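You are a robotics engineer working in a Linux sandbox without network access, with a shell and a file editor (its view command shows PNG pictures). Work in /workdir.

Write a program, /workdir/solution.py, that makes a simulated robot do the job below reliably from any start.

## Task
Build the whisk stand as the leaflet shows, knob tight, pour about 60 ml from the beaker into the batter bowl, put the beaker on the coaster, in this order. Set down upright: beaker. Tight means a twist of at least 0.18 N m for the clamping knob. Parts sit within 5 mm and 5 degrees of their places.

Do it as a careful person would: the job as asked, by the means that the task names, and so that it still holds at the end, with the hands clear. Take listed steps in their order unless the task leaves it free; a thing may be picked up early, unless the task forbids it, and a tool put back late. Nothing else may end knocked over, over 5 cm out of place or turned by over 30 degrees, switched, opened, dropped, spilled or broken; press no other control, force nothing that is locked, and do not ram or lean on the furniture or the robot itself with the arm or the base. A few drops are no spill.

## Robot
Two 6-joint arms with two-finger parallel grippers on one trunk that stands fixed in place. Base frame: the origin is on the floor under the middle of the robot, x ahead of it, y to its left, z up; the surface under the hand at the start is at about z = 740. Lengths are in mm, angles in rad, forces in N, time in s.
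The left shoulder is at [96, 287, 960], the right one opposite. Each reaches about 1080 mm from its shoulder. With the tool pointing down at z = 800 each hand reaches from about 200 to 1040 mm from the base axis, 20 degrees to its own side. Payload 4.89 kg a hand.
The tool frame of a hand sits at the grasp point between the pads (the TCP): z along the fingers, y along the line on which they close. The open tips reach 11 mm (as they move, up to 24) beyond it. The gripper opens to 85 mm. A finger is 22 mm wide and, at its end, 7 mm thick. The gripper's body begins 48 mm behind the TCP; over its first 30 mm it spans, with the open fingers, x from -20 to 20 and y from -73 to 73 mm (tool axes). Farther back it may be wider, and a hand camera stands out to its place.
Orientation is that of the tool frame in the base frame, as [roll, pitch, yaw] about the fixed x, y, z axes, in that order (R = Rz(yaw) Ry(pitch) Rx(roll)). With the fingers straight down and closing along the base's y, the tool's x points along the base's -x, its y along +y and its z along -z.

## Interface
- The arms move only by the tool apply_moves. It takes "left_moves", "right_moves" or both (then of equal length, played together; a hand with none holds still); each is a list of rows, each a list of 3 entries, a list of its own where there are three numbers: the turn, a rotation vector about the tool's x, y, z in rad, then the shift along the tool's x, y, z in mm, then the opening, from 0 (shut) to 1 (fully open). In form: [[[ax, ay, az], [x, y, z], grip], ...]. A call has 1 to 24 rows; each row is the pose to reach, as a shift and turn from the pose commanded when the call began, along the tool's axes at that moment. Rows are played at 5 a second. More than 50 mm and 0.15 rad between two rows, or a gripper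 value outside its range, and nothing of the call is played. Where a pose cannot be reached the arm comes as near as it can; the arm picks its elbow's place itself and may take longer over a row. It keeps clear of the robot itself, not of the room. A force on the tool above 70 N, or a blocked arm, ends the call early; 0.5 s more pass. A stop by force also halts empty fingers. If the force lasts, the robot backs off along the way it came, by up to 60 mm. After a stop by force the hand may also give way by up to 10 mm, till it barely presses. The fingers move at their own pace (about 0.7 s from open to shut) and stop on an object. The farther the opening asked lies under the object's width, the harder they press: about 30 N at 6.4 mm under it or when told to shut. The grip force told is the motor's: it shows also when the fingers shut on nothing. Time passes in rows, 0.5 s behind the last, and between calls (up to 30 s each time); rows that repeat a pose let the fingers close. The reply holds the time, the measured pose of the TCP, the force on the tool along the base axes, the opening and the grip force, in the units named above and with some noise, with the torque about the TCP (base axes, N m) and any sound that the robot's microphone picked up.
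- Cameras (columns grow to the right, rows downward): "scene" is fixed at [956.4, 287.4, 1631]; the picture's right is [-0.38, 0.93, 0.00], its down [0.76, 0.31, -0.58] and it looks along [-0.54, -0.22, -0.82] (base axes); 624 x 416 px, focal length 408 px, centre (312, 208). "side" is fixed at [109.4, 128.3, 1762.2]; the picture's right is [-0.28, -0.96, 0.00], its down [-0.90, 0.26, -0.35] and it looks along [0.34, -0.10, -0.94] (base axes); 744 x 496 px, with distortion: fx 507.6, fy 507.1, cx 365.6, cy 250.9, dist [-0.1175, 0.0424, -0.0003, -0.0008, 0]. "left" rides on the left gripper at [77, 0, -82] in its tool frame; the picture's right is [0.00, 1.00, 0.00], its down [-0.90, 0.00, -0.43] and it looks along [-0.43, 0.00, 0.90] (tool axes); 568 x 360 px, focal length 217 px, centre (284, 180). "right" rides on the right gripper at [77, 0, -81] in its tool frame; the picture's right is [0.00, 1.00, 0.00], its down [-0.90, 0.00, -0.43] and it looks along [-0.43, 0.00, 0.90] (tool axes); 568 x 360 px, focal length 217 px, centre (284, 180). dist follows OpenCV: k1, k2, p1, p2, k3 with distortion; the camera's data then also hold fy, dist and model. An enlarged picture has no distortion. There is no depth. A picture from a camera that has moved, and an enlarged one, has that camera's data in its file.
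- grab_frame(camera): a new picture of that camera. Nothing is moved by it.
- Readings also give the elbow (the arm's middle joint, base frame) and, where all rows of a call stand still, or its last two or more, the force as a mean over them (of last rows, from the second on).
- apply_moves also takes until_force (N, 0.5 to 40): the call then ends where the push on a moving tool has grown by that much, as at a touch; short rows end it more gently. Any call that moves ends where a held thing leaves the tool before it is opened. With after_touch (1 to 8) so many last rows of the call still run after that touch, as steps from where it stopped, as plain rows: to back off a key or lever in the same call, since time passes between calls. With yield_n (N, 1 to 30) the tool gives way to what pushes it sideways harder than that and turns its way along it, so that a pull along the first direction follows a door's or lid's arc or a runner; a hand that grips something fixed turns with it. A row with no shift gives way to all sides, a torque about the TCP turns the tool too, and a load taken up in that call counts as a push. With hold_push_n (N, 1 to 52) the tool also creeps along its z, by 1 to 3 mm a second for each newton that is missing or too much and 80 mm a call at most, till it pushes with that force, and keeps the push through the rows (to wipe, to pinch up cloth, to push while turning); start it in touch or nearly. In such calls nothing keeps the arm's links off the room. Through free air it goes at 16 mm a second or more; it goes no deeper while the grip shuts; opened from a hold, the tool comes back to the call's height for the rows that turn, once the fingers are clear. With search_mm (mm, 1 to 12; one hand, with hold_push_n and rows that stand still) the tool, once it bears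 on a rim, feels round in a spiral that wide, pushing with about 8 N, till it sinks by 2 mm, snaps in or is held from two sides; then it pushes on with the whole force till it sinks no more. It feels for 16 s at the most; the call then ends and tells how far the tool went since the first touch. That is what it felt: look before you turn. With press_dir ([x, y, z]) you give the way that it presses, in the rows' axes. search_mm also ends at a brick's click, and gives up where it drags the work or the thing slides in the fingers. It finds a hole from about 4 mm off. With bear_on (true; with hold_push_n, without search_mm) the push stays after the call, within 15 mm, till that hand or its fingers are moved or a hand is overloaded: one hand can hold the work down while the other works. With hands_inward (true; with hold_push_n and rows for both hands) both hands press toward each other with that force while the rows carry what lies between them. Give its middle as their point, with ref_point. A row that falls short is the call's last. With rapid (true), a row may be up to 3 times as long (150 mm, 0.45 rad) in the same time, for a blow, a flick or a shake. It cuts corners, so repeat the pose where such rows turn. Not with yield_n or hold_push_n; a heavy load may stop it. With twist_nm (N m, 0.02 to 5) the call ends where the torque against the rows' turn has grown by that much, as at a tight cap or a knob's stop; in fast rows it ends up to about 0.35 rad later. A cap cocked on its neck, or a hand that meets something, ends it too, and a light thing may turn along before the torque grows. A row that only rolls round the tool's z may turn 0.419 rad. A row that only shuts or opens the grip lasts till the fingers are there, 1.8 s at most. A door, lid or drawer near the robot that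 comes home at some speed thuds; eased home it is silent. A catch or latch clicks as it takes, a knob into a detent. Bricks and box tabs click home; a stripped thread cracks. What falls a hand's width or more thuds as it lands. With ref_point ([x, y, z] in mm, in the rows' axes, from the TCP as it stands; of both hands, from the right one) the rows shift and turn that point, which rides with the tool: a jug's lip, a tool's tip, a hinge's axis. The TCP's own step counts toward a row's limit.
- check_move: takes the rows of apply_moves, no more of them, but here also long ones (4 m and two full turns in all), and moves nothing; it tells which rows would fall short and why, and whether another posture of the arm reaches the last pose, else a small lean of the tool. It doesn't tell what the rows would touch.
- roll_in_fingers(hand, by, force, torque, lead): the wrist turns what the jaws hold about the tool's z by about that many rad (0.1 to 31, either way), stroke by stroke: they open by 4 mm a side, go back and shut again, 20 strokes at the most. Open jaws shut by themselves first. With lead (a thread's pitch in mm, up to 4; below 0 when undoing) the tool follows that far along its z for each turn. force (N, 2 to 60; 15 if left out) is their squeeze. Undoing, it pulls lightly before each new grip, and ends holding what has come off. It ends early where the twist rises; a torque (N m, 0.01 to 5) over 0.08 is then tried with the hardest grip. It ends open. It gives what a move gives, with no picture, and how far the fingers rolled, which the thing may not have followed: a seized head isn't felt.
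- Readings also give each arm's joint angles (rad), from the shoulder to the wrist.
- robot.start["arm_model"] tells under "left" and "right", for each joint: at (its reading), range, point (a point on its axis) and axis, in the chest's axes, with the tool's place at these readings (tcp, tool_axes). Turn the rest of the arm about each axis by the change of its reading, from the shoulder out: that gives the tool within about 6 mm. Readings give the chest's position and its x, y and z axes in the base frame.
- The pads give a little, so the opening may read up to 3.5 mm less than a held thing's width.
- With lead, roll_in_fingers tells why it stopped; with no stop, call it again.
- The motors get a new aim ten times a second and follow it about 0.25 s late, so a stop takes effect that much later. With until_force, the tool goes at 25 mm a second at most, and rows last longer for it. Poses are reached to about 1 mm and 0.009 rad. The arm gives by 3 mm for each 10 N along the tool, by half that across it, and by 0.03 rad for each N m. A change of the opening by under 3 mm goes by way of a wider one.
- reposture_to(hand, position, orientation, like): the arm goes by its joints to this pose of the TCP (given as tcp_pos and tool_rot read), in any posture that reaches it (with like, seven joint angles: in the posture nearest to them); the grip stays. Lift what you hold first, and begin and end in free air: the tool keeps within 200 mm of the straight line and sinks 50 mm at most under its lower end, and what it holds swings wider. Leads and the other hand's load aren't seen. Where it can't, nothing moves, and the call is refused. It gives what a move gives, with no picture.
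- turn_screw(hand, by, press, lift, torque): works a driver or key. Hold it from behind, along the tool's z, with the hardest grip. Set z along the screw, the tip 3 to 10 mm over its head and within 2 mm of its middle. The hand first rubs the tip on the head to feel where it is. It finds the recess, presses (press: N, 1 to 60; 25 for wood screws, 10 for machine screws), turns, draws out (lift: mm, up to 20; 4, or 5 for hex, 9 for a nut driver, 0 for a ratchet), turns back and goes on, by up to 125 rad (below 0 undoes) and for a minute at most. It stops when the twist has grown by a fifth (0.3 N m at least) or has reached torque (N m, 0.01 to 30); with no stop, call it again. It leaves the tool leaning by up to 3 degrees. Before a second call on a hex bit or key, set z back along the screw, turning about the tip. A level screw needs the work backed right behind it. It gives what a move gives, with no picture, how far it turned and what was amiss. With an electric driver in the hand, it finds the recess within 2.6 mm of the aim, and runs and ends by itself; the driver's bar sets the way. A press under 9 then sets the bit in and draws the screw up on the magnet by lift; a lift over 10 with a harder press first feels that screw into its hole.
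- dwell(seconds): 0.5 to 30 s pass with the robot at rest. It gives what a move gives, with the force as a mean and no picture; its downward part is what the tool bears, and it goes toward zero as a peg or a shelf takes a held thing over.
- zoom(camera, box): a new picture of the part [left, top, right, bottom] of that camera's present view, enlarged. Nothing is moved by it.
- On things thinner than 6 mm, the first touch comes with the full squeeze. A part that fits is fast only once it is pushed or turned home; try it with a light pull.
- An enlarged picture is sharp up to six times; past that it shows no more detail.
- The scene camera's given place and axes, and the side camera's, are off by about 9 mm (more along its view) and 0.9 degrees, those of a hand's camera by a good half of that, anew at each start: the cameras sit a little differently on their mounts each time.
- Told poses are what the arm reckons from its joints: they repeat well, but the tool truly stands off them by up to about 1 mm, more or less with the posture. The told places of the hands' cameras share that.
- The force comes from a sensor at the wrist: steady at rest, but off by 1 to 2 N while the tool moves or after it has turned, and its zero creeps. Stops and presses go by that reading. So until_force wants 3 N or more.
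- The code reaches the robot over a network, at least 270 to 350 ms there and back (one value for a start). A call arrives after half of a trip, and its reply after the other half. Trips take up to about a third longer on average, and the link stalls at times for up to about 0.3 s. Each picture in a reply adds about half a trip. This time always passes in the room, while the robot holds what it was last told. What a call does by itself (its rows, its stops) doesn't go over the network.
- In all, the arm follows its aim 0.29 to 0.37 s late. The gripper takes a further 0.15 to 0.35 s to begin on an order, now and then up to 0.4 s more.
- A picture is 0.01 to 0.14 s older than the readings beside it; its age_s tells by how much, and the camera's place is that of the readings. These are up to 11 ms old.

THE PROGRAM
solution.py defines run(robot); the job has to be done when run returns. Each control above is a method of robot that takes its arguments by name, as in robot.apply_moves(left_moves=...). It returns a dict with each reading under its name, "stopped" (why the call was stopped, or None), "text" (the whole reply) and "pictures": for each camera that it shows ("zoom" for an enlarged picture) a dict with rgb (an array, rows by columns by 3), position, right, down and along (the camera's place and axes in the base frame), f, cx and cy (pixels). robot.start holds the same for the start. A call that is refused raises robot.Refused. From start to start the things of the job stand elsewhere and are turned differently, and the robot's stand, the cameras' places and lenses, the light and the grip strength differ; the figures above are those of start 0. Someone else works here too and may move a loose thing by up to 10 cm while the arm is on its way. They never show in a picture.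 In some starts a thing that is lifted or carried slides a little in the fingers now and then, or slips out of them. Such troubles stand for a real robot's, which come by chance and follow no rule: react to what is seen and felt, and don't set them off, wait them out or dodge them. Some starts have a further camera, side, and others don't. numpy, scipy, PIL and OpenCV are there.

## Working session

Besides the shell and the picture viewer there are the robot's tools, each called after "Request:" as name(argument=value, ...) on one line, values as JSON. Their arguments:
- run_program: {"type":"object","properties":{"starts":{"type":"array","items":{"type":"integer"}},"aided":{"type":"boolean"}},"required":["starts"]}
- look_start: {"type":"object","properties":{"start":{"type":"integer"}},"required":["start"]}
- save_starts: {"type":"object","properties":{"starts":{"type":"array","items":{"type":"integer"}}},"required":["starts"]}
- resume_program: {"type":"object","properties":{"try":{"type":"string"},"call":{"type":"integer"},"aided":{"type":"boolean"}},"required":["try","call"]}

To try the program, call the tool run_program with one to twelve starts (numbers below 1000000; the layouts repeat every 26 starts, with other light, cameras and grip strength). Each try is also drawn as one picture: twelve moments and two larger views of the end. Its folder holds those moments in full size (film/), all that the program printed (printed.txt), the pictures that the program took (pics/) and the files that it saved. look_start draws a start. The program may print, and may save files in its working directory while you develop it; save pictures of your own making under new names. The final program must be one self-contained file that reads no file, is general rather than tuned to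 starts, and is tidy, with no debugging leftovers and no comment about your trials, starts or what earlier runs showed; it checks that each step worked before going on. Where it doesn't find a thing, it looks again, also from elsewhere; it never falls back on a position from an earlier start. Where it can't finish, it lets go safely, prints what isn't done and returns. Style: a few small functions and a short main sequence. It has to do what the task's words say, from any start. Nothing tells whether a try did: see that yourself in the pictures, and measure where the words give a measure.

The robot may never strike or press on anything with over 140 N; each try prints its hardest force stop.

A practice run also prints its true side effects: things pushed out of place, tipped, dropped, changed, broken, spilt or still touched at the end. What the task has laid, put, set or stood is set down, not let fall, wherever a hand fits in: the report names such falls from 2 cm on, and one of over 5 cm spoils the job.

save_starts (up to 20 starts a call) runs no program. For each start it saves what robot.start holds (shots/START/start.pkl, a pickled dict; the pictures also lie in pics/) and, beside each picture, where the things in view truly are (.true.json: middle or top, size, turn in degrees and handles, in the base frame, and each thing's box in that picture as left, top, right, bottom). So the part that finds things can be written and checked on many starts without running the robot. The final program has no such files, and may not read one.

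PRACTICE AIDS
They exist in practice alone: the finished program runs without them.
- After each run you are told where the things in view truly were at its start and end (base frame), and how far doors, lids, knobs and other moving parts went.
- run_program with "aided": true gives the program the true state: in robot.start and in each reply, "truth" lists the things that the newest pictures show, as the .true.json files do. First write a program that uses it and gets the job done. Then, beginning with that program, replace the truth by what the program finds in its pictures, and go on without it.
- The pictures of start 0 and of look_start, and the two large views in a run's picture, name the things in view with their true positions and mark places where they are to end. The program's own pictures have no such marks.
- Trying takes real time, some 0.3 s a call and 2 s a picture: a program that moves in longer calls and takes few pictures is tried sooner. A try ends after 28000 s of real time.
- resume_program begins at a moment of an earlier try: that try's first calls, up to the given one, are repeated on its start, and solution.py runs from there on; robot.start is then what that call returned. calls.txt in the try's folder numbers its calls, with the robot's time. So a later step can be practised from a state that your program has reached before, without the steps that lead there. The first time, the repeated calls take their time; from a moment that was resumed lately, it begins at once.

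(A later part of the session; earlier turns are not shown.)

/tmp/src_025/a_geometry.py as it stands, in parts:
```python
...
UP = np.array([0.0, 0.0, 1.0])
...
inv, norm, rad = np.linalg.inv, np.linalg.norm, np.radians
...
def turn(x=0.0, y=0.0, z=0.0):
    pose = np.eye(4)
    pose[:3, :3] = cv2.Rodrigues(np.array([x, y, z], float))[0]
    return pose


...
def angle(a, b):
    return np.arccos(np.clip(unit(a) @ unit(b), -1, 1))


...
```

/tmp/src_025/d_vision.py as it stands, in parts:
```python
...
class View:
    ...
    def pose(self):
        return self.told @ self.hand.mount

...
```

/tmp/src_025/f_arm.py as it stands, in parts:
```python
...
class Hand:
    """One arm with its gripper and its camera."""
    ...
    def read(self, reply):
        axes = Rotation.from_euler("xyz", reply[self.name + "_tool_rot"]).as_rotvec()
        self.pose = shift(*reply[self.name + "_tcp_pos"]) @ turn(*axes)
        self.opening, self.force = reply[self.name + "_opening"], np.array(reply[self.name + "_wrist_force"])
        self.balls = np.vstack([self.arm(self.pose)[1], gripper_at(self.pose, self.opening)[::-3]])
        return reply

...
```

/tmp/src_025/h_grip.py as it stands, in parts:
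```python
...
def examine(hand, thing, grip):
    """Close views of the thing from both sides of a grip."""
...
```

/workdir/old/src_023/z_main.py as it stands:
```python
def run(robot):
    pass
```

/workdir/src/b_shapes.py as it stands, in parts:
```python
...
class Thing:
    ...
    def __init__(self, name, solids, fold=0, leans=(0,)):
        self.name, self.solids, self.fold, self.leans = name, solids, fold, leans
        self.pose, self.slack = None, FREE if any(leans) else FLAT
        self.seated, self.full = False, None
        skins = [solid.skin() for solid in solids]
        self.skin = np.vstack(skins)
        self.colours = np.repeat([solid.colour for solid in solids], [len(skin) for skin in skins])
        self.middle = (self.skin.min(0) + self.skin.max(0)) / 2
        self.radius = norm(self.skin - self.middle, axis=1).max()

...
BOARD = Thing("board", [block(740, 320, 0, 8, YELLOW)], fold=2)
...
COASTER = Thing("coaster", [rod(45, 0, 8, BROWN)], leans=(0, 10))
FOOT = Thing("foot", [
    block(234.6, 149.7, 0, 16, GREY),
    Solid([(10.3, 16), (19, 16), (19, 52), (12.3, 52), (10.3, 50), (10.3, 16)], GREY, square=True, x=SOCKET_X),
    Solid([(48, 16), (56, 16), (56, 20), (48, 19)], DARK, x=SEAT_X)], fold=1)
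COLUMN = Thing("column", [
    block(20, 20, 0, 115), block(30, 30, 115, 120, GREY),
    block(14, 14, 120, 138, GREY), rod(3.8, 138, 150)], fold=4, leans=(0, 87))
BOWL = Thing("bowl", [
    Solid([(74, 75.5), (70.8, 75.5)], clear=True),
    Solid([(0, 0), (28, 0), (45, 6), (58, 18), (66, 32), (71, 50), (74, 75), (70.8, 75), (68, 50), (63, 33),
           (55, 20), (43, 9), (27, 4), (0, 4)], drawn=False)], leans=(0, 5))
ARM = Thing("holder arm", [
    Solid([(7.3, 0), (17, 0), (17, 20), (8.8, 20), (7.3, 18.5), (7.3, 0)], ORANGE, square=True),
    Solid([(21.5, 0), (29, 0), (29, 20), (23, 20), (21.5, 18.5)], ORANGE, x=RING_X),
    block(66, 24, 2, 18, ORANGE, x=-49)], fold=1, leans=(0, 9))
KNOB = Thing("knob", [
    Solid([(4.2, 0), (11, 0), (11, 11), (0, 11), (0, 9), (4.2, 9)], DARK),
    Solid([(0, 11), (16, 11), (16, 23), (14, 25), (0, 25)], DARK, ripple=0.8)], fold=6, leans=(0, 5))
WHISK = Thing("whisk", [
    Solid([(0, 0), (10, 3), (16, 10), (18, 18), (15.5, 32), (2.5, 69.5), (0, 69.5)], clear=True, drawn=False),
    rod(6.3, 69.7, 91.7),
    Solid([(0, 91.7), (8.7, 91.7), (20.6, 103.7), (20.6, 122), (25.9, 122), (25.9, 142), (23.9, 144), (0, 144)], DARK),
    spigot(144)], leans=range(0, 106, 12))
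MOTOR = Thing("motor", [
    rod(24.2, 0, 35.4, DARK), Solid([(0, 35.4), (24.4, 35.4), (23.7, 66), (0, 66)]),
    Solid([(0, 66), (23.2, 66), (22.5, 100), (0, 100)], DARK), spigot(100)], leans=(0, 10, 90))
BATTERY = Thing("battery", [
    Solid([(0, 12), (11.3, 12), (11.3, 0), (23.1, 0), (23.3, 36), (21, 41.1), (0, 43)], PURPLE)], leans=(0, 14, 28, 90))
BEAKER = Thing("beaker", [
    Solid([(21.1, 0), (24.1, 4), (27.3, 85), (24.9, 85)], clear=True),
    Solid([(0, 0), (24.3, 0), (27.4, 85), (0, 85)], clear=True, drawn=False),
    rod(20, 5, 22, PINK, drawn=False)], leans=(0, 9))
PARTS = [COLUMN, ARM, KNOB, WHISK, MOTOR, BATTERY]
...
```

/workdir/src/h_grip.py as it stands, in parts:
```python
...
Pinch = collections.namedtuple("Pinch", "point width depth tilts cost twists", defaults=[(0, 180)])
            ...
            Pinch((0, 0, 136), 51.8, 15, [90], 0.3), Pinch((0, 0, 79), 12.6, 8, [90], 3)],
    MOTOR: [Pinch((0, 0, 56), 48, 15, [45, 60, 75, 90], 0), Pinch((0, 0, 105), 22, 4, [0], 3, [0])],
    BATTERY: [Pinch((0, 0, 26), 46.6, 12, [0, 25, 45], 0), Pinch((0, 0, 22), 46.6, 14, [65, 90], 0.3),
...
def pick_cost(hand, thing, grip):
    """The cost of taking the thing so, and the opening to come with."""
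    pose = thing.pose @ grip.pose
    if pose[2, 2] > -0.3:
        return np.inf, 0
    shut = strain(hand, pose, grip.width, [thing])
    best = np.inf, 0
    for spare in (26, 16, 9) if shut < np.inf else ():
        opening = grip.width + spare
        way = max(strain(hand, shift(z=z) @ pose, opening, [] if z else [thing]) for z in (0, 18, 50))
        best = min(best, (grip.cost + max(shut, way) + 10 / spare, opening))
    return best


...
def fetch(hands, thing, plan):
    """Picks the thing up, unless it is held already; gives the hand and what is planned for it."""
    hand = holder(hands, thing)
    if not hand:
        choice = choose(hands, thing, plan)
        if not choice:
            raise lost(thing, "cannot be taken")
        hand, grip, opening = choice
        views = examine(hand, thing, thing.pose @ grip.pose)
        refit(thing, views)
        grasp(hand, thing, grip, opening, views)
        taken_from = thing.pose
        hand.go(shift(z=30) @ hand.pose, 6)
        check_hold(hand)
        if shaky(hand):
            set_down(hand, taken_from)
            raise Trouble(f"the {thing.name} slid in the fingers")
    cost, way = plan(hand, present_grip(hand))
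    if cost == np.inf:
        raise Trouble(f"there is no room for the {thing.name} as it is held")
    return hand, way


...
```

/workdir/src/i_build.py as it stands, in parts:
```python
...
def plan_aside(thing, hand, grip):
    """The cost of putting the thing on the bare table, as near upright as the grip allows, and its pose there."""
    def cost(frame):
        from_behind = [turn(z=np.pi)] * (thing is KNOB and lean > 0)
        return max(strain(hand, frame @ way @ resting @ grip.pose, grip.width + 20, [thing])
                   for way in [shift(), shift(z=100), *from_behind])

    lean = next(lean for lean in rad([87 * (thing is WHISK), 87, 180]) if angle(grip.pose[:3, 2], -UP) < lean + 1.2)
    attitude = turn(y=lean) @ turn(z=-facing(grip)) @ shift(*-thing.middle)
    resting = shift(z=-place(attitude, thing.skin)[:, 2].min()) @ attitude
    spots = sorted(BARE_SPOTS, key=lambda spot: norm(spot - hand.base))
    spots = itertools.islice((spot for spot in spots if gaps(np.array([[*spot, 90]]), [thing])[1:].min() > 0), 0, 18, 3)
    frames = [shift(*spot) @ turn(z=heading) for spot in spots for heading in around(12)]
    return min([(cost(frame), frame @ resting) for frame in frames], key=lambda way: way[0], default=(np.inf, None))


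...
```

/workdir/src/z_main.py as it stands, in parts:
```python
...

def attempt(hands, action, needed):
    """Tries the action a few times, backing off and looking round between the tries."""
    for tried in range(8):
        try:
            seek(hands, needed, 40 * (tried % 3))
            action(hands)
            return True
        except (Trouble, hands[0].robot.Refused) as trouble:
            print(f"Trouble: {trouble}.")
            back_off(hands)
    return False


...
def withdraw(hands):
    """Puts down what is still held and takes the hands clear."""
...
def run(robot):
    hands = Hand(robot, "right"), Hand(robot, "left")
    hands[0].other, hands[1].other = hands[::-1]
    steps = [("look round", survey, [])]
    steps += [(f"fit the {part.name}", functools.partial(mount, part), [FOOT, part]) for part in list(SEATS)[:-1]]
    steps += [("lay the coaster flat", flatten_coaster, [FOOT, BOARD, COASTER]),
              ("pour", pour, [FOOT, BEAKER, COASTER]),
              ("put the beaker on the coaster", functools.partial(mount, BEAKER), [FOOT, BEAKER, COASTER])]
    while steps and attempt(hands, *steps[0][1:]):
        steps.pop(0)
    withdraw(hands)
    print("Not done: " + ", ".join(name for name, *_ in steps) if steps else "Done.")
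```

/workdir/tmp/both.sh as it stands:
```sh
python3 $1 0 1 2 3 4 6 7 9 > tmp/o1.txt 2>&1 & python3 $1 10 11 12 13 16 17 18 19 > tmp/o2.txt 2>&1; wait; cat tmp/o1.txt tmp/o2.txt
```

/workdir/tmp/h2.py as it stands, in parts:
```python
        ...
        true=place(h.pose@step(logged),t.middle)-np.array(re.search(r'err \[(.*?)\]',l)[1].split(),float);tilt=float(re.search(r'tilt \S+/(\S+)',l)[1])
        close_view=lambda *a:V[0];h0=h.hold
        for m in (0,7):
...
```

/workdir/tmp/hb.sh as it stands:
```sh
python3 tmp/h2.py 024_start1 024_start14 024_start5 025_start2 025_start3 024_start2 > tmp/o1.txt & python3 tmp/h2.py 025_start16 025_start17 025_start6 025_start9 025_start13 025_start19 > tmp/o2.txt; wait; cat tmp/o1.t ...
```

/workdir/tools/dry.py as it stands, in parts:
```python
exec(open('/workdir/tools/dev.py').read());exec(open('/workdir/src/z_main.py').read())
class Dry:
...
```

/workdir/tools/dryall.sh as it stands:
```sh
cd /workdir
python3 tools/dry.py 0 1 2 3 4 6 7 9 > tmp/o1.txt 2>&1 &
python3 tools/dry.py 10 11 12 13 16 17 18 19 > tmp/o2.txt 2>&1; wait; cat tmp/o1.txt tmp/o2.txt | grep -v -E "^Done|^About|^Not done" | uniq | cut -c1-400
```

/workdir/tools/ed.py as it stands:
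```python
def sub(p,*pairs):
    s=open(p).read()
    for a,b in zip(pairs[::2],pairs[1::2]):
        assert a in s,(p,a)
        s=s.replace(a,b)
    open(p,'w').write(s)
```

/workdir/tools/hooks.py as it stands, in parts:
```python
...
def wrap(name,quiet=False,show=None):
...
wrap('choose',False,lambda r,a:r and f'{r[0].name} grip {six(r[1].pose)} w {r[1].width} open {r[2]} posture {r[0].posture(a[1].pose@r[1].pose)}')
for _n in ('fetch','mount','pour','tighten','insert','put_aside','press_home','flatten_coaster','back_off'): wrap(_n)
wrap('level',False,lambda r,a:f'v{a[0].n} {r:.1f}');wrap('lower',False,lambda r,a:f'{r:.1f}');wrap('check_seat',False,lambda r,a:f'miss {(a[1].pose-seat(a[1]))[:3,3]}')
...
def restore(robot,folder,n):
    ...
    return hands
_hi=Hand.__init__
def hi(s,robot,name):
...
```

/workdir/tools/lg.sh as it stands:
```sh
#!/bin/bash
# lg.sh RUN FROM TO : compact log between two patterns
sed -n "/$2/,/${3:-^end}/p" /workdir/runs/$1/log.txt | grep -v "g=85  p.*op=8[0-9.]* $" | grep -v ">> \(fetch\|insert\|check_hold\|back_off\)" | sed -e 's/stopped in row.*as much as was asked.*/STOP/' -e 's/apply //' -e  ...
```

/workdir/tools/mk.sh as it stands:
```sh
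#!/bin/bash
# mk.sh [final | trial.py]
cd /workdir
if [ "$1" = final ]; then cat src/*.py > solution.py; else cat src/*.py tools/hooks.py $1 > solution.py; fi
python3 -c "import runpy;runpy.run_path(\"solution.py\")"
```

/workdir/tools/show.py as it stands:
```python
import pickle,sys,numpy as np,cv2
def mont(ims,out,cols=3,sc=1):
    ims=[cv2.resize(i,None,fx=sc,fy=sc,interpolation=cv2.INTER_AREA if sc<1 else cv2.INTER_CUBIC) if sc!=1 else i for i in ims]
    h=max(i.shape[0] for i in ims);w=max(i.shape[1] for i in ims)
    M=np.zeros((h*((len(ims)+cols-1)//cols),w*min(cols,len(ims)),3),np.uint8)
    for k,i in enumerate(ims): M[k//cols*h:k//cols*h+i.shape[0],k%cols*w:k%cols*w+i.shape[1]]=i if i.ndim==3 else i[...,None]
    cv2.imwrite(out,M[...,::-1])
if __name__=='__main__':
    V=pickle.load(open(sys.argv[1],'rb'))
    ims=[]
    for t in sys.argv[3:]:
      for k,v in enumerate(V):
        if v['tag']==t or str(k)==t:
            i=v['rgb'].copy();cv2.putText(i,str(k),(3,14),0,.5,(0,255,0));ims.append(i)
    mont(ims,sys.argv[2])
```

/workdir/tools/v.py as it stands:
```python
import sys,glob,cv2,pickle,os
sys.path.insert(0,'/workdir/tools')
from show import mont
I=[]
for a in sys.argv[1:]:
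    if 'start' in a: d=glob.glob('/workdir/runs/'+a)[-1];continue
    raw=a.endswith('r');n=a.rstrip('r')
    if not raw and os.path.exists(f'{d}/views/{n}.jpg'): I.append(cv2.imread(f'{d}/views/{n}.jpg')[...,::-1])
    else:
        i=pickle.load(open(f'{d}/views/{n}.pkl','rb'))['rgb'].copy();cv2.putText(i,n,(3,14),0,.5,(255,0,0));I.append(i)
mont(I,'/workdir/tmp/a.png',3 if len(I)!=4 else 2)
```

```bash
cd /workdir && python3 - <<'E'
exec(open('tools/ed.py').read())
sub('src/i_build.py','from_behind = [turn(z=np.pi)] * (thing is KNOB and lean > 0)','from_behind = [turn(z=np.pi)] if thing is KNOB and lean else []',
'''    lean = next(lean for lean in rad([87 * (thing is WHISK), 87, 180]) if angle(grip.pose[:3, 2], -UP) < lean + 1.2)
    attitude = turn(y=lean) @''','''    tilt = angle(grip.pose[:3, 2], -UP) * (thing in PARTS)
    lean = 180 if tilt > 2.7 else 87 if tilt > 1.2 or thing is WHISK else 0
    attitude = turn(y=rad(lean)) @''')
E
T=knob L=70,180 bash tmp/both.sh tmp/d2.py | sed 's/NO knob | //g'
```

```text
0 70 [ 361. -201.  749.] (4, 'column rest') ok cpu 7 knob:r t80 8.0+0.6 | knob:r t55 1.7+1.2 | knob:r t0 1.9+0.6
0 180 [ 531. -210.  748.] (58, 'whisk holder') ok cpu 13 knob:r t140 5.1+1.4 cpu4 | knob:r t140 5.1+1.4 cpu3 | knob:r t40 2.1+0.9 | knob:r t0 1.1+0.6
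1 70 [ 291. -291.  740.] (21, 'column rest') ok cpu 6 knob:r t90 9.2+0.6 | knob:r t40 2.0+0.9 | knob:r t0 1.1+0.6
1 180 [ 427. -281.  748.] (21, 'column rest') ok cpu 9 knob:r t140 6.2+1.4 | knob:r t40 2.0+0.9 | knob:r t0 1.1+0.6
2 70 [ 333. -164.  785.] (0, 'column rest') ok cpu 9 knob:r t80 7.6+0.7 | knob:r t55 1.8+1.2 | knob:r t0 1.6+0.6
2 180 [ 337. -205.  785.] (0, 'column rest') ok cpu 19 knob:l t180 8.1+0.9 | knob:r t140 4.8+1.5 cpu5 | knob:r t140 4.8+1.5 cpu4 | knob:r t55 1.7+1.2 | knob:r t0 1.6+0.6
3 70 [ 354. -283.  785.] (0, 'column rest') ok cpu 7 knob:r t25 2.0+0.7 | knob:r t0 1.1+0.6
3 180 [ 356. -281.  785.] (0, 'column rest') ok cpu 24 knob:r t125 5.2+1.0 cpu9 | knob:r t125 5.2+1.0 cpu8 | knob:r t55 1.7+1.2 | knob:r t0 1.2+0.6
4 70 [ 458. -198.  749.] (17, 'column rest') ok cpu 6 knob:r t25 2.3+0.7 | knob:r t0 1.1+0.6
4 180 [ 540. -160.  748.] (25, 'column rest') ok cpu 12 knob:r t125 5.6+1.0 cpu3 | knob:r t55 1.7+1.2 | knob:r t0 1.6+0.6
6 70 [ 338. -295.  785.] (0, 'column rest') ok cpu 2 knob:r t0 2.5+0.6
6 180 [ 324. -305.  784.] (0, 'column rest') ok cpu 21 knob:r t125 5.3+1.0 cpu7 | knob:r t55 1.7+1.2 | knob:r t0 1.1+0.6
7 70 [ 476. -280.  749.] (18, 'column rest') ok cpu 7 knob:l t55 2.4+1.2 | knob:l t0 1.8+0.6
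7 180 [ 375. -268.  748.] (4, 'column rest') ok cpu 8 knob:r t125 6.5+1.0 | knob:r t55 1.7+1.3 | knob:r t0 1.8+0.6
9 70 [ 403. -276.  749.] (43, 'column rest') ok cpu 7 knob:r t40 2.2+0.9 | knob:r t0 1.1+0.6
9 180 [ 399. -206.  785.] (0, 'column rest') ok cpu 25 knob:r t125 5.1+1.0 cpu9 | knob:r t55 1.7+1.2 | knob:r t0 1.1+0.6
10 70 [ 405. -302.  749.] (13, 'column rest') ok cpu 6 knob:l t55 1.9+1.2 | knob:l t0 2.2+0.6
10 180 [ 258. -224.  740.] (51, 'battery') ok cpu 11 knob:r t140 5.5+1.5 cpu2 | knob:r t140 5.5+1.5 cpu3 | knob:r t55 1.7+1.2 | knob:r t0 2.3+0.6
11 70 [ 314. -194.  785.] (0, 'column rest') ok cpu 8 knob:r t25 2.6+0.7 cpu2 | knob:r t25 2.6+0.7 | knob:r t0 1.2+0.6
11 180 [ 374. -261.  748.] (18, 'column rest') ok cpu 10 knob:r t140 7.5+1.5 cpu2 | knob:r t55 1.7+1.2 | knob:r t0 1.8+0.6
12 70 [ 472. -244.  785.] (0, 'column rest') ok cpu 6 knob:l t55 1.6+1.2 | knob:l t0 1.5+0.6
12 180 [ 412. -175.  748.] (2, 'column rest') ok cpu 8 knob:r t140 6.8+1.6 | knob:r t55 1.7+1.2 | knob:r t0 1.6+0.6
13 70 [ 325. -250.  785.] (0, 'column rest') ok cpu 2 knob:r t0 4.2+0.6
13 180 [ 352. -208.  748.] (5, 'column rest') ok cpu 17 knob:l t180 8.4+0.8 | knob:r t140 4.8+1.4 cpu4 | knob:r t40 2.1+0.9 | knob:r t0 1.1+0.6
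16 70 [340. -69. 740.] (26, 'column rest') ok cpu 8 knob:l t40 2.2+1.1 | knob:r t0 1.9+0.6
16 180 [477. -46. 748.] (15, 'battery') ok cpu 25 knob:r t180 8.3+0.8 | knob:r t125 5.2+1.1 cpu7 | knob:r t55 1.7+1.2 | knob:r t0 1.9+0.6
17 70 [ 487. -344.  749.] (19, 'column rest') ok cpu 6 whis:r t90 5.1+0.5 | knob:r t25 2.3+0.7 | knob:r t0 1.1+0.6
17 180 [ 472. -275.  784.] (0, 'column rest') ok cpu 30 whis:r t90 5.1+0.5 | knob:r t125 5.2+1.0 cpu11 | knob:r t125 5.2+1.0 cpu10 | knob:r t55 1.8+1.2 | knob:r t0 1.5+0.6
18 70 [ 409. -284.  749.] (3, 'column rest') FAIL the knob cannot be taken cpu 4 NO knob
18 180 [ 386. -290.  740.] (28, 'column rest') ok cpu 10 knob:l t140 6.6+1.5 cpu2 | knob:l t55 2.0+1.2 | knob:l t0 1.5+0.6
19 70 [ 363. -297.  785.] (0, 'column rest') ok cpu 2 knob:r t0 2.2+0.6
19 180 [ 357. -354.  784.] (0, 'column rest') ok cpu 18 knob:r t125 5.2+1.0 cpu6 | knob:r t55 1.7+1.2 | knob:r t0 1.1+0.6
```

```bash
cd /workdir && for a in "battery 90,180" "motor 90," "column 87," ; do set -- $a; echo == $1; T=$1 L=$2 timeout 280 bash tmp/both.sh tmp/d2.py | sed "s/NO $1 | //g" | cut -c1-170 > tmp/o3.txt; grep -c " ok " tmp/o3.txt; grep -v " ok " tmp/o3.txt; done
```

```text
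== battery
32
== motor
14
11 90 [ 213. -169.  740.] (29, 'column rest') FAIL the motor cannot be taken cpu 2 NO motor
18 90 [ 531. -302.  749.] (16, 'column rest') FAIL the motor cannot be taken cpu 2 NO motor
== column
14
ROUTE right None
    [ 467.6  -79.9 1193.9] [  0.44 513.58 475.8    0.    -0.    -0.44] [(90, 'trunk'), (90, 'trunk'), (90, 'trunk'), (90, 'trunk'), (90, 'trunk'), (90, 'trunk'), (90, 'tr
    [887.33 -20.59 823.33] [  0.29 898.96 104.9   -0.03   0.04   0.85] [(26, 'leaflet[ -0.  65. -65.]'), (23, 'leaflet[ -0.  66. -52.]'), (15, 'reach'), (-100, 'reach'), 
9 87 [882. -33. 740.] (14, 'battery') FAIL the right arm finds no clear way cpu 1 colu:r t90 3.6+0.7
ROUTE right None
    [ 617.85 -335.07  873.28] [ -0.11 541.76 155.05  -0.01   0.05  -1.83] [(52, 'whisk[  8. -67. -40.]'), (66, 'whisk[  8. -67. -40.]'), (90, 'whisk[  3. -50.  -0.]'), (9
    [ 544.02 -304.19  818.33] [ -0.06 471.94 100.1   -0.02   0.05  -1.88] [(5, 'whisk[ 12. -35. -51.]'), (1, 'whisk[  8. -58. -38.]'), (4, 'whisk[  8. -46. -15.]'), (3, '
16 87 [ 539. -317.  740.] (33, 'whisk') FAIL the right arm finds no clear way cpu 2 colu:r t90 3.7+0.7
```

```bash
cd /workdir && timeout 570 bash tools/dryall.sh | cut -c1-330
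```

```text
0 110 spots 342s cpu 26 colu:l t0 0.9+0.4 | colu:l t0 0.9+0.4 | bowl:l t10 1.1+0.4 | bowl:l t10 1.1+0.4 | hold:r t0 1.6+0.5 | hold:r t0 1.6+0.5 | knob:l t0 1.1+0.6 cpu3 | knob:l t0 1.1+0.6 cpu2 | whis:l t75 3.7+1.6 | whis:l t75 3.7+1.6 | moto:l t45 1.3+0.7 | moto:l t45 1.3+0.7 | batt:l t25 1.1+0.6 | batt:l t25 1.1+0.6 | beak:r t
1 130 spots 379s cpu 29 colu:l t0 0.9+0.4 | colu:l t0 0.9+0.4 | bowl:l t10 1.1+0.4 | bowl:l t10 1.1+0.4 | hold:l t0 2.9+0.5 | hold:l t0 2.9+0.5 | knob:l t0 1.3+0.6 cpu2 | knob:l t0 1.3+0.6 cpu2 | NO whisk | whis:r t90 4.6+0.5 | whis:r t90 4.6+0.5 | whis:r t45 1.5+1.0 | whis:r t45 1.5+1.0 | moto:r t45 1.3+0.7 | moto:r t45 1.3+0.7
2 105 spots 382s cpu 27 colu:l t0 1.2+0.4 | colu:l t0 1.2+0.4 | bowl:l t10 1.1+0.4 | bowl:l t10 1.1+0.4 | hold:l t0 1.9+0.5 | hold:l t0 1.9+0.5 | whis:r t75 1.4+0.5 | knob:l t0 1.4+0.6 cpu2 | knob:l t0 1.4+0.6 | whis:r t30 1.7+0.7 | whis:r t30 1.7+0.7 | moto:r t45 1.4+0.7 | moto:r t45 1.4+0.7 | batt:r t25 1.3+0.6 | batt:r t25 1.
3 96 spots 373s cpu 24 colu:r t0 0.9+0.4 | colu:r t0 0.9+0.4 | bowl:l t10 1.1+0.4 | bowl:l t10 1.1+0.4 | hold:l t0 1.7+0.5 | hold:l t0 1.7+0.5 | knob:r t0 2.2+0.6 | knob:r t0 2.2+0.6 cpu2 | whis:r t0 1.0+0.6 | whis:r t0 1.0+0.6 | moto:r t45 1.3+0.7 | moto:r t45 1.3+0.7 | batt:r t25 1.4+0.6 | batt:r t25 1.4+0.6 | beak:l t52 1.6+2
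4 77 spots 381s cpu 19 colu:r t0 0.9+0.4 | colu:r t0 0.9+0.4 | bowl:l t10 1.1+0.4 | bowl:l t10 1.1+0.4 | hold:r t0 1.7+0.6 | hold:r t0 1.7+0.6 | knob:l t0 1.1+0.6 cpu2 | knob:l t0 1.1+0.6 cpu2 | whis:r t75 1.4+2.0 | whis:r t75 1.4+2.0 | moto:l t45 1.3+0.7 | moto:l t45 1.3+0.7 | batt:r t25 1.1+0.6 | batt:r t25 1.1+0.6 | beak:l t5
6 100 spots 348s cpu 24 colu:r t45 2.1+0.8 | colu:r t45 2.1+0.8 | bowl:l t10 1.1+0.4 | bowl:l t10 1.1+0.4 | hold:l t0 2.4+0.5 | hold:l t0 2.4+0.5 | knob:l t0 1.7+0.6 | knob:l t0 1.7+0.6 | whis:l t0 1.1+0.6 | whis:l t0 1.1+0.6 cpu2 | moto:r t45 1.7+0.7 | moto:r t45 1.7+0.7 | batt:r t25 2.2+0.6 | batt:r t25 2.2+0.6 | beak:l t52 1.
7 84 spots 360s cpu 24 colu:r t0 0.9+0.4 | colu:r t0 0.9+0.4 | bowl:l t10 1.1+0.4 | bowl:l t10 1.1+0.4 | hold:r t20 3.0+0.4 | hold:r t20 3.0+0.4 | knob:l t0 1.2+0.6 cpu2 | knob:l t0 1.2+0.6 cpu2 | whis:r t45 1.6+1.0 | whis:r t45 1.6+1.0 | moto:r t45 1.7+0.7 | moto:r t45 1.7+0.7 | batt:r t0 1.1+0.4 | batt:r t0 1.1+0.4 | beak:r t5
9 87 spots 413s cpu 30 NO column | NO column | batt:r t0 1.1+0.5 | batt:r t0 1.1+0.5 | colu:r t75 4.7+4.1 | colu:r t75 4.7+4.1 | bowl:l t10 1.1+0.4 | bowl:l t10 1.1+0.4 | whis:r t90 6.0+0.5 | hold:r t0 1.7+0.5 | hold:r t0 1.7+0.5 | knob:l t0 1.1+0.6 cpu2 | knob:l t0 1.1+0.6 cpu2 | whis:r t60 1.4+1.3 | whis:r t60 1.4+1.3 | moto:r
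10 70 spots 355s cpu 27 colu:l t0 0.9+0.4 | colu:l t0 0.9+0.4 | bowl:l t10 1.1+0.4 | bowl:l t10 1.1+0.4 | hold:l t20 3.1+0.6 | hold:l t20 3.1+0.6 | knob:l t0 1.3+0.6 | knob:l t0 1.3+0.6 | whis:r t45 1.4+0.9 | whis:r t45 1.4+0.9 | moto:r t45 1.4+0.7 | moto:r t45 1.4+0.7 | batt:l t0 1.3+0.4 | batt:l t0 1.3+0.4 | beak:r t52 1.7+2.3
11 113 spots 345s cpu 23 colu:l t0 1.0+0.4 | colu:l t0 1.0+0.4 | bowl:l t10 1.1+0.4 | bowl:l t10 1.1+0.4 | hold:r t0 1.9+0.5 | hold:r t0 1.9+0.5 | knob:r t0 2.4+0.6 cpu2 | knob:r t0 2.4+0.6 | whis:r t45 1.6+1.1 | whis:r t45 1.6+1.1 | moto:l t45 1.6+0.7 | moto:l t45 1.6+0.7 | batt:l t25 1.3+0.6 | batt:l t25 1.3+0.6 | beak:l t52 1
12 70 spots 382s cpu 29 colu:l t0 0.9+0.4 | colu:l t0 0.9+0.4 | bowl:l t10 1.1+0.4 | bowl:l t10 1.1+0.4 | hold:r t0 2.5+0.5 | hold:r t0 2.5+0.5 | knob:l t0 1.1+0.6 cpu3 | knob:l t0 1.1+0.6 cpu3 | whis:r t60 1.5+1.4 | whis:r t60 1.5+1.4 | moto:r t45 1.3+0.7 | moto:r t45 1.3+0.7 | batt:l t0 1.1+0.4 | batt:l t0 1.1+0.4 | beak:r t52
13 115 spots 375s cpu 24 colu:r t45 2.1+0.7 | colu:r t45 2.1+0.7 | bowl:l t10 1.1+0.4 | bowl:l t10 1.1+0.4 | whis:l t75 1.3+0.5 | hold:l t0 2.4+0.5 | hold:l t0 2.4+0.5 | knob:r t0 2.6+0.6 | knob:r t0 2.6+0.6 | whis:r t60 1.4+1.3 | whis:r t60 1.4+1.3 | moto:r t45 1.3+0.7 | moto:r t45 1.3+0.7 | batt:l t25 1.3+0.6 | batt:l t25 1.3+
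16 134 spots 396s cpu 25 whis:r t45 1.4+0.7 cpu6 | colu:r t0 1.0+0.4 | colu:r t0 1.0+0.4 | bowl:l t10 1.1+0.4 | bowl:l t10 1.1+0.4 | hold:r t0 1.7+0.5 | hold:r t0 1.7+0.5 | knob:l t0 1.1+0.6 cpu2 | knob:l t0 1.1+0.6 | whis:r t30 1.7+0.7 | whis:r t30 1.7+0.7 | moto:r t75 1.3+1.1 | moto:r t75 1.3+1.1 | batt:r t0 1.1+0.5 | batt:r t
17 103 spots 389s cpu 22 whis:l t75 2.5+0.5 | colu:l t0 1.0+0.4 | colu:l t0 1.0+0.4 | bowl:l t10 1.1+0.4 | bowl:l t10 1.1+0.4 | hold:r t0 1.9+0.5 | hold:r t0 1.9+0.5 | knob:l t0 1.1+0.6 | knob:l t0 1.1+0.6 | whis:l t45 1.5+0.9 | whis:l t45 1.5+0.9 | moto:r t45 1.3+0.7 | moto:r t45 1.3+0.7 | batt:r t0 1.1+0.4 | batt:r t0 1.1+0.4 
18 62 spots 332s cpu 26 colu:r t0 1.0+0.4 | colu:r t0 1.0+0.4 | bowl:l t10 1.1+0.4 | bowl:l t10 1.1+0.4 | hold:l t0 1.7+0.5 | hold:l t0 1.7+0.5 | knob:l t0 1.1+0.6 cpu2 | knob:l t0 1.1+0.6 cpu2 | whis:r t60 1.5+1.3 | whis:r t60 1.5+1.3 | moto:r t45 1.4+0.7 | moto:r t45 1.4+0.7 | batt:r t25 1.1+0.6 | batt:r t25 1.1+0.6 | beak:r t
19 86 spots 333s cpu 26 colu:r t60 1.7+1.2 | colu:r t60 1.7+1.2 | bowl:r t10 1.1+0.4 | bowl:r t10 1.1+0.4 | hold:l t0 2.0+0.5 | hold:l t0 2.0+0.5 | knob:r t0 2.3+0.6 | knob:r t0 2.3+0.6 | whis:r t30 2.1+0.7 | whis:r t30 2.1+0.7 | moto:r t45 1.7+0.8 | moto:r t45 1.7+0.8 | batt:r t0 1.1+0.4 | batt:r t0 1.1+0.4 | beak:r t52 1.5+2.6
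```

```bash
cd /workdir && python3 - <<'E'
exec(open('tools/ed.py').read())
sub('src/b_shapes.py','self.seated, self.full = False, None','self.seated, self.full, self.failed = False, None, []')
sub('src/h_grip.py','''    best = np.inf, 0
    for spare''','''    best, failures = (np.inf, 0), sum(norm((pose - failed)[:3, :3]) < 0.45 for failed in thing.failed)
    for spare''','(grip.cost + max(shut, way) + 10 / spare, opening)','(grip.cost + 2 * failures + max(shut, way) + 10 / spare, opening)',
'''        views = examine(hand, thing, thing.pose @ grip.pose)
''','''        thing.failed.append(thing.pose @ grip.pose)
        views = examine(hand, thing, thing.pose @ grip.pose)
''','''        taken_from = thing.pose
''','''        taken_from, thing.failed = thing.pose, []
''','''Pinch((0, 0, 105), 22, 4, [0], 3, [0])],''','''Pinch((0, 0, 105), 22, 4, [0], 3, [0]),
            Pinch((0, 0, 85), 46, 10, [45, 90], 3), Pinch((0, 0, 28), 48, 10, [90, 125], 4)],''')
sub('tools/dryall.sh','dry.py','dry.py')
E
cat tools/dryall.sh; timeout 500 bash tmp/hb.sh
```

```text
cd /workdir
python3 tools/dry.py 0 1 2 3 4 6 7 9 > tmp/o1.txt 2>&1 &
python3 tools/dry.py 10 11 12 13 16 17 18 19 > tmp/o2.txt 2>&1; wait; cat tmp/o1.txt tmp/o2.txt | grep -v -E "^Done|^About|^Not done" | uniq | cut -c1-400Traceback (most recent call last):
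  File "/workdir/tmp/h2.py", line 18, in <module>
    check_hold(h);e=t.centre-true;dt=np.degrees(angle(t.pose[:3,2],UP))-tilt;lk=likeness(t,t.pose,V)
    ~~~~~~~~~~^^^
  File "/workdir/src/h_grip.py", line 127, in check_hold
    views = [hand.look(np.vstack([place(pose, thing.skin) for pose in sunk[:5]]))]
             ^^^^^^^^^
AttributeError: 'FakeHand' object has no attribute 'look'
Traceback (most recent call last):
  File "/workdir/tmp/h2.py", line 18, in <module>
    check_hold(h);e=t.centre-true;dt=np.degrees(angle(t.pose[:3,2],UP))-tilt;lk=likeness(t,t.pose,V)
    ~~~~~~~~~~^^^
  File "/workdir/src/h_grip.py", line 127, in check_hold
    views = [hand.look(np.vstack([place(pose, thing.skin) for pose in sunk[:5]]))]
             ^^^^^^^^^
AttributeError: 'FakeHand' object has no attribute 'look'
```

```bash
cd /workdir && sed -i 's/close_view=lambda \*a:V\[0\]/h.look=lambda *a:V[0]/' tmp/h2.py && timeout 570 bash tmp/hb.sh
```

```text
024_start1 271 beaker m 0 [ 1.11 -0.2   0.93] dt -3.6 like 0.40
024_start14 40 column m 0 [ 0.9  -0.74 -4.59] dt 0.6 like 0.53
025_start2 41 column m 7 [-0.1  -1.43 -5.04] dt 4.0 like 0.59
025_start3 38 column m 7 [-0.66  3.62 -4.47] dt 0.5 like 0.60
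025_start3 66 bowl m 7 [-5.12 -2.05 -4.31] dt 0.5 like 0.75
024_start2 187 motor m 7 [ 2.86 -1.69  4.75] dt 1.7 like 0.65
024_start2 190 motor m 0 [ 2.36 -1.6   4.07] dt -0.3 like 0.68
024_start2 190 motor m 7 [-0.28 -0.45 46.77] dt 7.6 like 0.22
024_start2 197 motor m 0 [  9.34 -11.02  27.23] dt -39.6 like 0.19
024_start2 197 motor m 7 [ 12.64 -11.96   7.45] dt -38.6 like 0.27
024_start2 217 motor m 0 [ 2.05 -1.65  4.54] dt 1.2 like 0.75
024_start2 217 motor m 7 [ 0.68 -1.36  4.44] dt -0.8 like 0.73
('battery', 0) 12 mean [1.19 0.49 0.52] max [2.57 0.94] minlike 0.45
('battery', 7) 12 mean [1.11 0.5  0.53] max [1.95 0.94] minlike 0.46
('beaker', 0) 22 mean [2.17 1.28 0.47] max [3.19 3.64] minlike 0.35
('beaker', 7) 22 mean [2.16 1.12 0.49] max [3.32 3.1 ] minlike 0.43
('bowl', 0) 14 mean [2.28 0.78 0.74] max [3.44 1.67] minlike 0.71
('bowl', 7) 14 mean [2.55 0.43 0.76] max [7.   1.12] minlike 0.72
('column', 0) 14 mean [1.93 0.31 0.59] max [4.73 0.57] minlike 0.47
('column', 7) 14 mean [2.56 0.88 0.6 ] max [5.79 4.03] minlike 0.46
('holder arm', 0) 14 mean [1.4  0.36 0.71] max [2.32 0.81] minlike 0.6
('holder arm', 7) 14 mean [1.36 0.47 0.72] max [2.27 0.8 ] minlike 0.68
('knob', 0) 14 mean [1.42 0.25 0.43] max [2.02 0.57] minlike 0.33
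('knob', 7) 14 mean [1.52 0.36 0.45] max [2.16 1.22] minlike 0.36
('motor', 0) 17 mean [3.46 2.71 0.64] max [30.83 39.63] minlike 0.19
('motor', 7) 17 mean [5.81 3.48 0.65] max [46.77 38.57] minlike 0.22
('whisk', 0) 15 mean [1.24 0.38 0.66] max [2.19 0.86] minlike 0.59
('whisk', 7) 15 mean [1.24 0.37 0.67] max [2.16 0.74] minlike 0.61
025_start16 323 beaker m 0 [ -3.39   6.3  -18.08] dt 0.0 like 0.43
025_start16 323 beaker m 7 [ -3.38   6.28 -18.08] dt 0.0 like 0.43
025_start17 143 knob m 7 [ 0.33 -0.06  0.35] dt 6.7 like 0.33
025_start9 352 beaker m 7 [-1.81  1.96  1.83] dt 4.1 like 0.53
025_start9 416 beaker m 7 [-1.85  1.18  1.57] dt 3.6 like 0.45
025_start13 38 column m 0 [ 0.07 -0.42 -3.64] dt 3.9 like 0.67
025_start13 38 column m 7 [ -0.17  -3.11 -12.83] dt 1.3 like 0.70
('battery', 0) 14 mean [1.45 0.47 0.53] max [2.56 1.27] minlike 0.46
('battery', 7) 14 mean [1.56 0.58 0.56] max [2.69 1.16] minlike 0.51
('beaker', 0) 22 mean [3.01 0.84 0.45] max [19.45  2.81] minlike 0.37
('beaker', 7) 22 mean [3.24 1.46 0.49] max [19.44  4.13] minlike 0.43
('bowl', 0) 19 mean [1.34 0.49 0.72] max [2.19 1.78] minlike 0.64
('bowl', 7) 19 mean [1.6  0.47 0.75] max [3.3  0.85] minlike 0.71
('column', 0) 18 mean [1.65 0.65 0.62] max [3.66 3.94] minlike 0.53
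('column', 7) 18 mean [2.92 0.79 0.65] max [13.2   2.99] minlike 0.53
('holder arm', 0) 21 mean [1.15 0.24 0.69] max [2.25 0.63] minlike 0.58
('holder arm', 7) 21 mean [1.1  0.43 0.7 ] max [2.24 0.94] minlike 0.64
('knob', 0) 14 mean [1.27 0.34 0.46] max [1.93 1.4 ] minlike 0.39
('knob', 7) 14 mean [1.26 0.91 0.46] max [2.14 6.67] minlike 0.33
('motor', 0) 12 mean [1.2 0.4 0.7] max [1.77 1.  ] minlike 0.62
('motor', 7) 12 mean [1.39 0.35 0.72] max [1.76 0.81] minlike 0.69
('whisk', 0) 19 mean [1.29 0.39 0.63] max [2.28 0.89] minlike 0.59
('whisk', 7) 19 mean [1.23 0.31 0.64] max [2.03 0.75] minlike 0.59
```

```bash
cd /workdir && python3 - <<'E'
exec(open('tools/ed.py').read())
s=open('src/z_main.py').read()
a=s.index('    steps = [("look round"');b=s.index('    while steps')
s=s[:a]+'    steps = list(STEPS)\n'+s[b:]
s=s.replace('''def attempt(''','''# Each step's name, its action and the things that it needs.
STEPS = [
    ("look round", survey, []),
    *((f"fit the {part.name}", functools.partial(mount, part), [FOOT, part])
      for part in (COLUMN, BOWL, ARM, KNOB, WHISK, MOTOR, BATTERY)),
    ("lay the coaster flat", flatten_coaster, [FOOT, BOARD, COASTER]),
    ("pour", pour, [FOOT, BEAKER, COASTER]),
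    ("put the beaker on the coaster", functools.partial(mount, BEAKER), [FOOT, BEAKER, COASTER])]


def attempt(''',1)
open('src/z_main.py','w').write(s)
sub('tools/hooks.py',"'flatten_coaster','back_off'): wrap(_n)","'flatten_coaster','back_off','tell_way_up'): wrap(_n)",
"_hi=Hand.__init__","""STEPS=[(n,functools.partial(mount,*a.args) if hasattr(a,'args') else globals()[a.__name__],t) for n,a,t in STEPS]
def go_on(robot,folder,n,first,last=None):
    hands=restore(robot,folder,n);k=[first in s[0] for s in STEPS].index(True)
    for s in STEPS[k:]:
        if not attempt(hands,*s[1:]): print('failed',s[0]);break
        if last and last in s[0]: break
    else: withdraw(hands)
    return hands
_hi=Hand.__init__""")
E
cat > tmp/e1.py <<'E'
def trial(robot): go_on(robot,'025_start19',115,'knob','knob')
E
tools/mk.sh tmp/e1.py
```

```text
(no output)
```

Request:
resume_program(try="025_start19", call=115, aided=true)

```text
start 19: the program ran to its end; ended at 712 s after 90 calls; force stops 0; side effects: none; picture: runs/026_start19/film.png
truly, at the start (base frame, mm): whisk stand foot middle [518.0, -96.0, 774.0], turned -93.0 degrees; steel column middle [725.0, -244.0, 753.0], turned -85.0 degrees; batter bowl middle [549.0, 161.0, 786.0], turned -93.0 degrees; holder arm middle [367.0, -113.0, 758.0], turned -68.0 degrees; geared whisk middle [610.0, -366.0, 766.0], turned -127.0 degrees; clamping knob middle [374.0, -336.0, 796.0], turned 8.0 degrees; blender motor middle [424.0, -537.0, 764.0], turned 176.0 degrees; battery pack middle [594.0, -422.0, 769.0], turned 37.0 degrees; beaker middle [404.0, 244.0, 791.0], turned -94.0 degrees; coaster middle [367.0, 125.0, 752.0], turned -118.0 degrees; whisk holder middle [544.0, -279.0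, 813.0], turned -93.0 degrees; column rest middle [358.0, -296.0, 766.0], turned -93.0 degrees; whisk stand leaflet middle [779.0, 88.0, 873.0], turned -87.0 degrees; tea towel middle [635.0, 397.0, 762.0], its own corners [[753.0, 417.0, 741.0], [626.0, 471.0, 741.0], [568.0, 330.0, 741.0], [594.0, 286.0, 741.0]], 22% lying open; yellow backdrop board middle [478.0, -91.0, 744.0], turned -93.0 degrees
truly, at the end (base frame, mm): whisk stand foot middle [517.0, -95.0, 774.0], turned -93.0 degrees; steel column middle [514.0, -183.0, 839.0], turned 179.0 degrees; batter bowl middle [520.0, -59.0, 802.0], turned -68.0 degrees; holder arm middle [516.0, -123.0, 893.0], turned -92.0 degrees; geared whisk middle [610.0, -366.0, 766.0], turned -127.0 degrees; clamping knob middle [514.0, -183.0, 915.0], turned -120.0 degrees; blender motor middle [424.0, -537.0, 764.0], turned 176.0 degrees; battery pack middle [594.0, -422.0, 769.0], turned 37.0 degrees; beaker middle [404.0, 244.0, 791.0], turned -94.0 degrees; coaster middle [367.0, 125.0, 752.0], turned -118.0 degrees; whisk holder middle [544.0, -279.0, 813.0], turned -93.0 degrees; yellow backdrop board middle [478.0, -91.0, 744.0], turned -93.0 degrees; column rest middle [358.0, -296.0, 766.0], turned -93.0 degrees; whisk stand leaflet middle [779.0, 88.0, 873.0], turned -87.0 degrees
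```

```bash
cd /workdir && tools/lg.sh 026_start19 "find" "" 170 | grep -v "^#.*n=24"; python3 tools/v.py 026_start19 $(ls runs/026_start19/views/*.jpg | sed 's/.*\///;s/.jpg//' | sort -n | head -12)
```

```text
>> find [] cpu 20.2 
 knob [ 345.27 -387.09 742.15 -3.82 5.44 10.85] 0.54 err [ 0.37 -0.14 -5.43] tilt 6.6/180
 fit knob v[144, 146] like 0.51 moved [ -0.3 0.53 6.88 -164.55 56.5 5.3 ] at [ 346.08 -385.66 773.95] err [0.07 0.4 1.45] tilt 179.7/180
>> tell_way_up ['knob'] cpu 3.1 
>> choose ['knob'] cpu 0.4 None
>> choose ['knob'] cpu 1.2 right grip [ 13.09 8.26 0.16 69.33 20.05 -133.18] w 30 open 56
 fit knob v[148, 150] like 0.55 moved [ 0.39 -0.49 -0.65 -0.22 -0.15 -0.03] at [ 346.44 -386.1 773.3 ] err [ 0.46 -0.1 0.8 ] tilt 179.9/180
#151 419s r n=7 g=56 p=[348.2, -401.4, 818.7] F=[-1.9, 0.7, -3.8] op=56.1 
 fit knob v[148, 150, 152] like 0.53 moved [-0.18 0.01 0. 0.01 0.4 -0.19] at [ 346.35 -386.1 773.3 ] err [ 0.28 -0.09 0.8 ] tilt 179.7/180
#153 423s r n=4 g=56 {8} p=[348.4, -401.8, 772.4] F=[-0.6, 0.1, -0.2] op=56.1 
#154 425s r n=2 g=0 p=[348.4, -401.8, 772.4] F=[-0.8, -0.3, -0.1] op=32.7 
#155 428s r n=7 g=0 p=[348.8, -401.4, 802.8] F=[-0.8, 0.6, -0.8] op=32.7 
 fit knob v[156] like 0.53 moved [-0.29 -0.15 -0.42 -0. 0.04 -0.01] at [ 346.38 -386.28 803.7 ] err [ 0.31 -0.26 0.2 ] tilt 179.7/180
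 fit knob v[156] like 0.55 moved [ 0.07 -0.17 -0.93 -0.01 0.24 -0.05] at [ 346.4 -386.53 804.29] err [ 0.33 -0.47 0.79] tilt 179.6/180
#158 440s r n=21 g=0 p=[603.5, -613.9, 810.3] F=[1.7, -2.5, 3.0] op=32.7 
#159 442s r n=2 g=0 {8} p=[604.4, -614.5, 810.2] F=[0.1, 0.1, -0.1] op=32.7 
#160 446s r n=23 g=0 {4} p=[603.7, -614.8, 770.0] F=[0.4, -0.1, 0.9] op=32.7 STOP
#161 448s r n=2 g=50 p=[603.7, -614.8, 770.0] F=[0.0, -0.2, 0.2] op=50.1 
#162 449s r n=4 g=50 p=[603.5, -614.4, 824.9] F=[0.3, -0.5, -0.3] op=50.1 
>> put_aside ['knob'] cpu 3.7 
>> choose ['knob'] cpu 0.3 None
>> choose ['knob'] cpu 0.8 right grip [ 12.36 7.88 28.27 35.3 -121. 18.38] w 30 open 56
>> choose ['knob'] cpu 0.7 right grip [ 12.36 7.88 28.27 35.3 -121. 18.38] w 30 open 56
 fit knob v[165, 167] like 0.52 moved [ 1.42 1.66 -1.42 -1.28 3.86 0.17] at [ 605.18 -613.17 754.48] err [0.42 0.66 0.47] tilt 90.0/90
#168 468s r n=6 g=56 p=[619.4, -589.5, 814.4] F=[-1.6, 2.8, 1.4] op=56.1 
 fit knob v[165, 167, 169] like 0.47 moved [ 0.13 0.06 0.39 -0.28 -0.17 0.01] at [ 605.31 -613.12 754.9 ] err [0.55 0.72 0.86] tilt 90.2/90
#170 472s r n=4 g=56 {8} p=[619.6, -588.8, 769.1] F=[-0.2, -0.1, 0.0] op=56.1 
#171 475s r n=2 g=0 p=[619.7, -588.7, 769.2] F=[-0.3, -0.3, -0.1] op=32.7 
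#172 477s r n=7 g=0 p=[620.1, -588.9, 799.2] F=[0.4, -0.1, -0.2] op=32.7 
 fit knob v[173] like 0.59 moved [-0.06 -0.12 -0.05 0. 0.01 -0.01] at [ 605.28 -613.09 784.99] err [0.51 0.74 0.95] tilt 90.2/90
 fit knob v[173] like 0.61 moved [-0.07 -0.15 -0.03 0.05 0.16 -0.05] at [ 605.24 -613.09 784.94] err [0.48 0.74 0.94] tilt 90.0/90
#175 486s r n=2 g=0 p=[553.3, -584.4, 808.4] F=[-1.4, -0.9, -4.1] op=32.7 
#176 487s r n=2 g=0 {8} p=[553.3, -584.4, 808.4] F=[0.1, -0.1, -0.2] op=32.7 
#177 491s r n=23 g=0 {4} p=[553.1, -584.1, 769.7] F=[0.7, 0.5, 0.8] op=32.7 STOP
#178 493s r n=2 g=50 p=[553.1, -584.1, 769.7] F=[0.6, 0.2, 0.0] op=50.1 
#179 495s r n=4 g=50 p=[553.0, -584.4, 824.9] F=[0.8, 0.0, -0.6] op=50.1 
>> put_aside ['knob'] cpu 3.1 
>> choose ['knob'] cpu 1.0 right grip [ 0. 0. 33.9 0. 180. 0. ] w 30 open 56
 fit knob v[181, 183] like 0.60 moved [-0.33 1.27 1.11 0.1 0.06 0.77] at [ 545.65 -570.71 741.11] err [-0.33 0.27 1.61] tilt 0.1/0
#184 508s r n=6 g=56 p=[545.2, -570.9, 819.9] F=[0.1, 0.8, 2.0] op=56.1 
 fit knob v[181, 183, 185] like 0.51 moved [-0.01 0.04 -0.06 0.06 -0.07 0.04] at [ 545.66 -570.65 741.05] err [-0.34 0.32 1.55] tilt 0.2/0
#186 512s r n=4 g=56 {8} p=[545.6, -570.2, 774.6] F=[0.7, -0.1, -0.2] op=56.1 
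#187 514s r n=2 g=0 p=[545.6, -570.3, 774.6] F=[0.4, 0.1, -0.3] op=28.5 
#188 516s r n=6 g=0 p=[546.4, -570.7, 805.1] F=[0.3, -0.1, -0.3] op=28.5 
 fit knob v[189] like 0.48 moved [ 0.14 -0.22 0.15 -0. -0.01 0. ] at [ 545.99 -570.84 771.4 ] err [0.08 0.11 0.9 ] tilt 0.4/0
 fit knob v[189] like 0.50 moved [ 0.06 -0.29 0.27 -0. -0.12 0.01] at [ 545.91 -570.94 771.28] err [-0.01 0.03 0.78] tilt 0.4/0
#190 522s r n=17 g=0 p=[512.7, -220.4, 980.0] F=[0.3, -0.9, -0.1] op=28.5 
 fit knob v[191] like 0.53 moved [-0.16 0.1 -0.09 0. -0.02 -0. ] at [ 512.74 -220.85 946.39] err [-0.31 1.15 0.89] tilt 0.3/0
 fit knob v[191] like 0.53 moved [-0.25 0.13 0.01 0.01 -0.14 -0. ] at [ 512.77 -220.98 946.29] err [-0.29 1.05 0.79] tilt 0.3/0
 fit holder arm v[192] like 0.68 moved [-0.24 0.76 -0.02 -0. -0. 1.01] at [ 514.22 -180.11 884.44] err [-0.11 1.93 4.44] tilt 0.0/4
#193 526s r n=4 g=0 p=[513.5, -179.9, 973.2] F=[-0.1, -0.6, -0.5] op=28.5 
 fit knob v[194] like 0.44 moved [-0.11 0.23 -0.06 0. -0. -0. ] at [ 513.4 -180.38 939.65] err [0.48 0.59 1.15] tilt 0.4/0
 fit knob v[194] like 0.46 moved [-0.23 0.34 0.09 0. -0.14 -0. ] at [ 513.5 -180.55 939.5 ] err [0.59 0.45 1. ] tilt 0.4/0
#195 530s r n=4 g=0 {8} p=[514.9, -179.5, 951.9] F=[0.0, 0.7, -0.2] op=28.5 
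#196 531s r n=9 g=0 {8} p=[515.3, -179.9, 945.0] F=[0.3, -1.6, 0.3] op=28.5 STOP
>> lower ['right'] cpu 0.0 7.0
#197 598s roll_ r n= g=-1 {'hand': 'right', 'by': 25, 'lead': 1.25, 'torque': 0.3} p=[512.5, -182.5, 942.2] F=[-0.2, 0.4, -1.0] op=44.1 fingers rolled: 16.581 | strokes: 
#198 664s roll_ r n= g=-1 {'hand': 'right', 'by': 25, 'lead': 1.25, 'torque': 0.3} p=[513.3, -181.5, 939.3] F=[0.0, 0.1, -0.6] op=44.1 fingers rolled: 15.708 | strokes: 6
#199 702s roll_ r n= g=-1 {'hand': 'right', 'by': 25, 'lead': 1.25, 'torque': 0.3} p=[513.3, -182.2, 939.0] F=[1.6, -0.5, 0.1] op=44.1 fingers rolled: 5.271 | strokes: 4 
>> tighten ['right'] cpu 0.2 
#200 703s r n=2 g=50 p=[513.3, -182.2, 939.0] F=[1.6, -0.7, 0.2] op=50.1 
#201 705s r n=4 g=50 p=[513.2, -182.3, 994.4] F=[1.1, 0.1, -0.1] op=50.1 
 fit knob v[203, 205] like 0.48 moved [ 0.06 0.96 0.89 -0. 0. 34.31] at [ 513.76 -182.14 903.9 ] err [-0.24 0.86 1.4 ] tilt 0.0/0
>> check_seat ['right', 'knob'] cpu 0.7 miss [0.07 0.95 0.89]
>> mount ['knob'] cpu 16.9 
end 711.5 cpu 42.378546153
```

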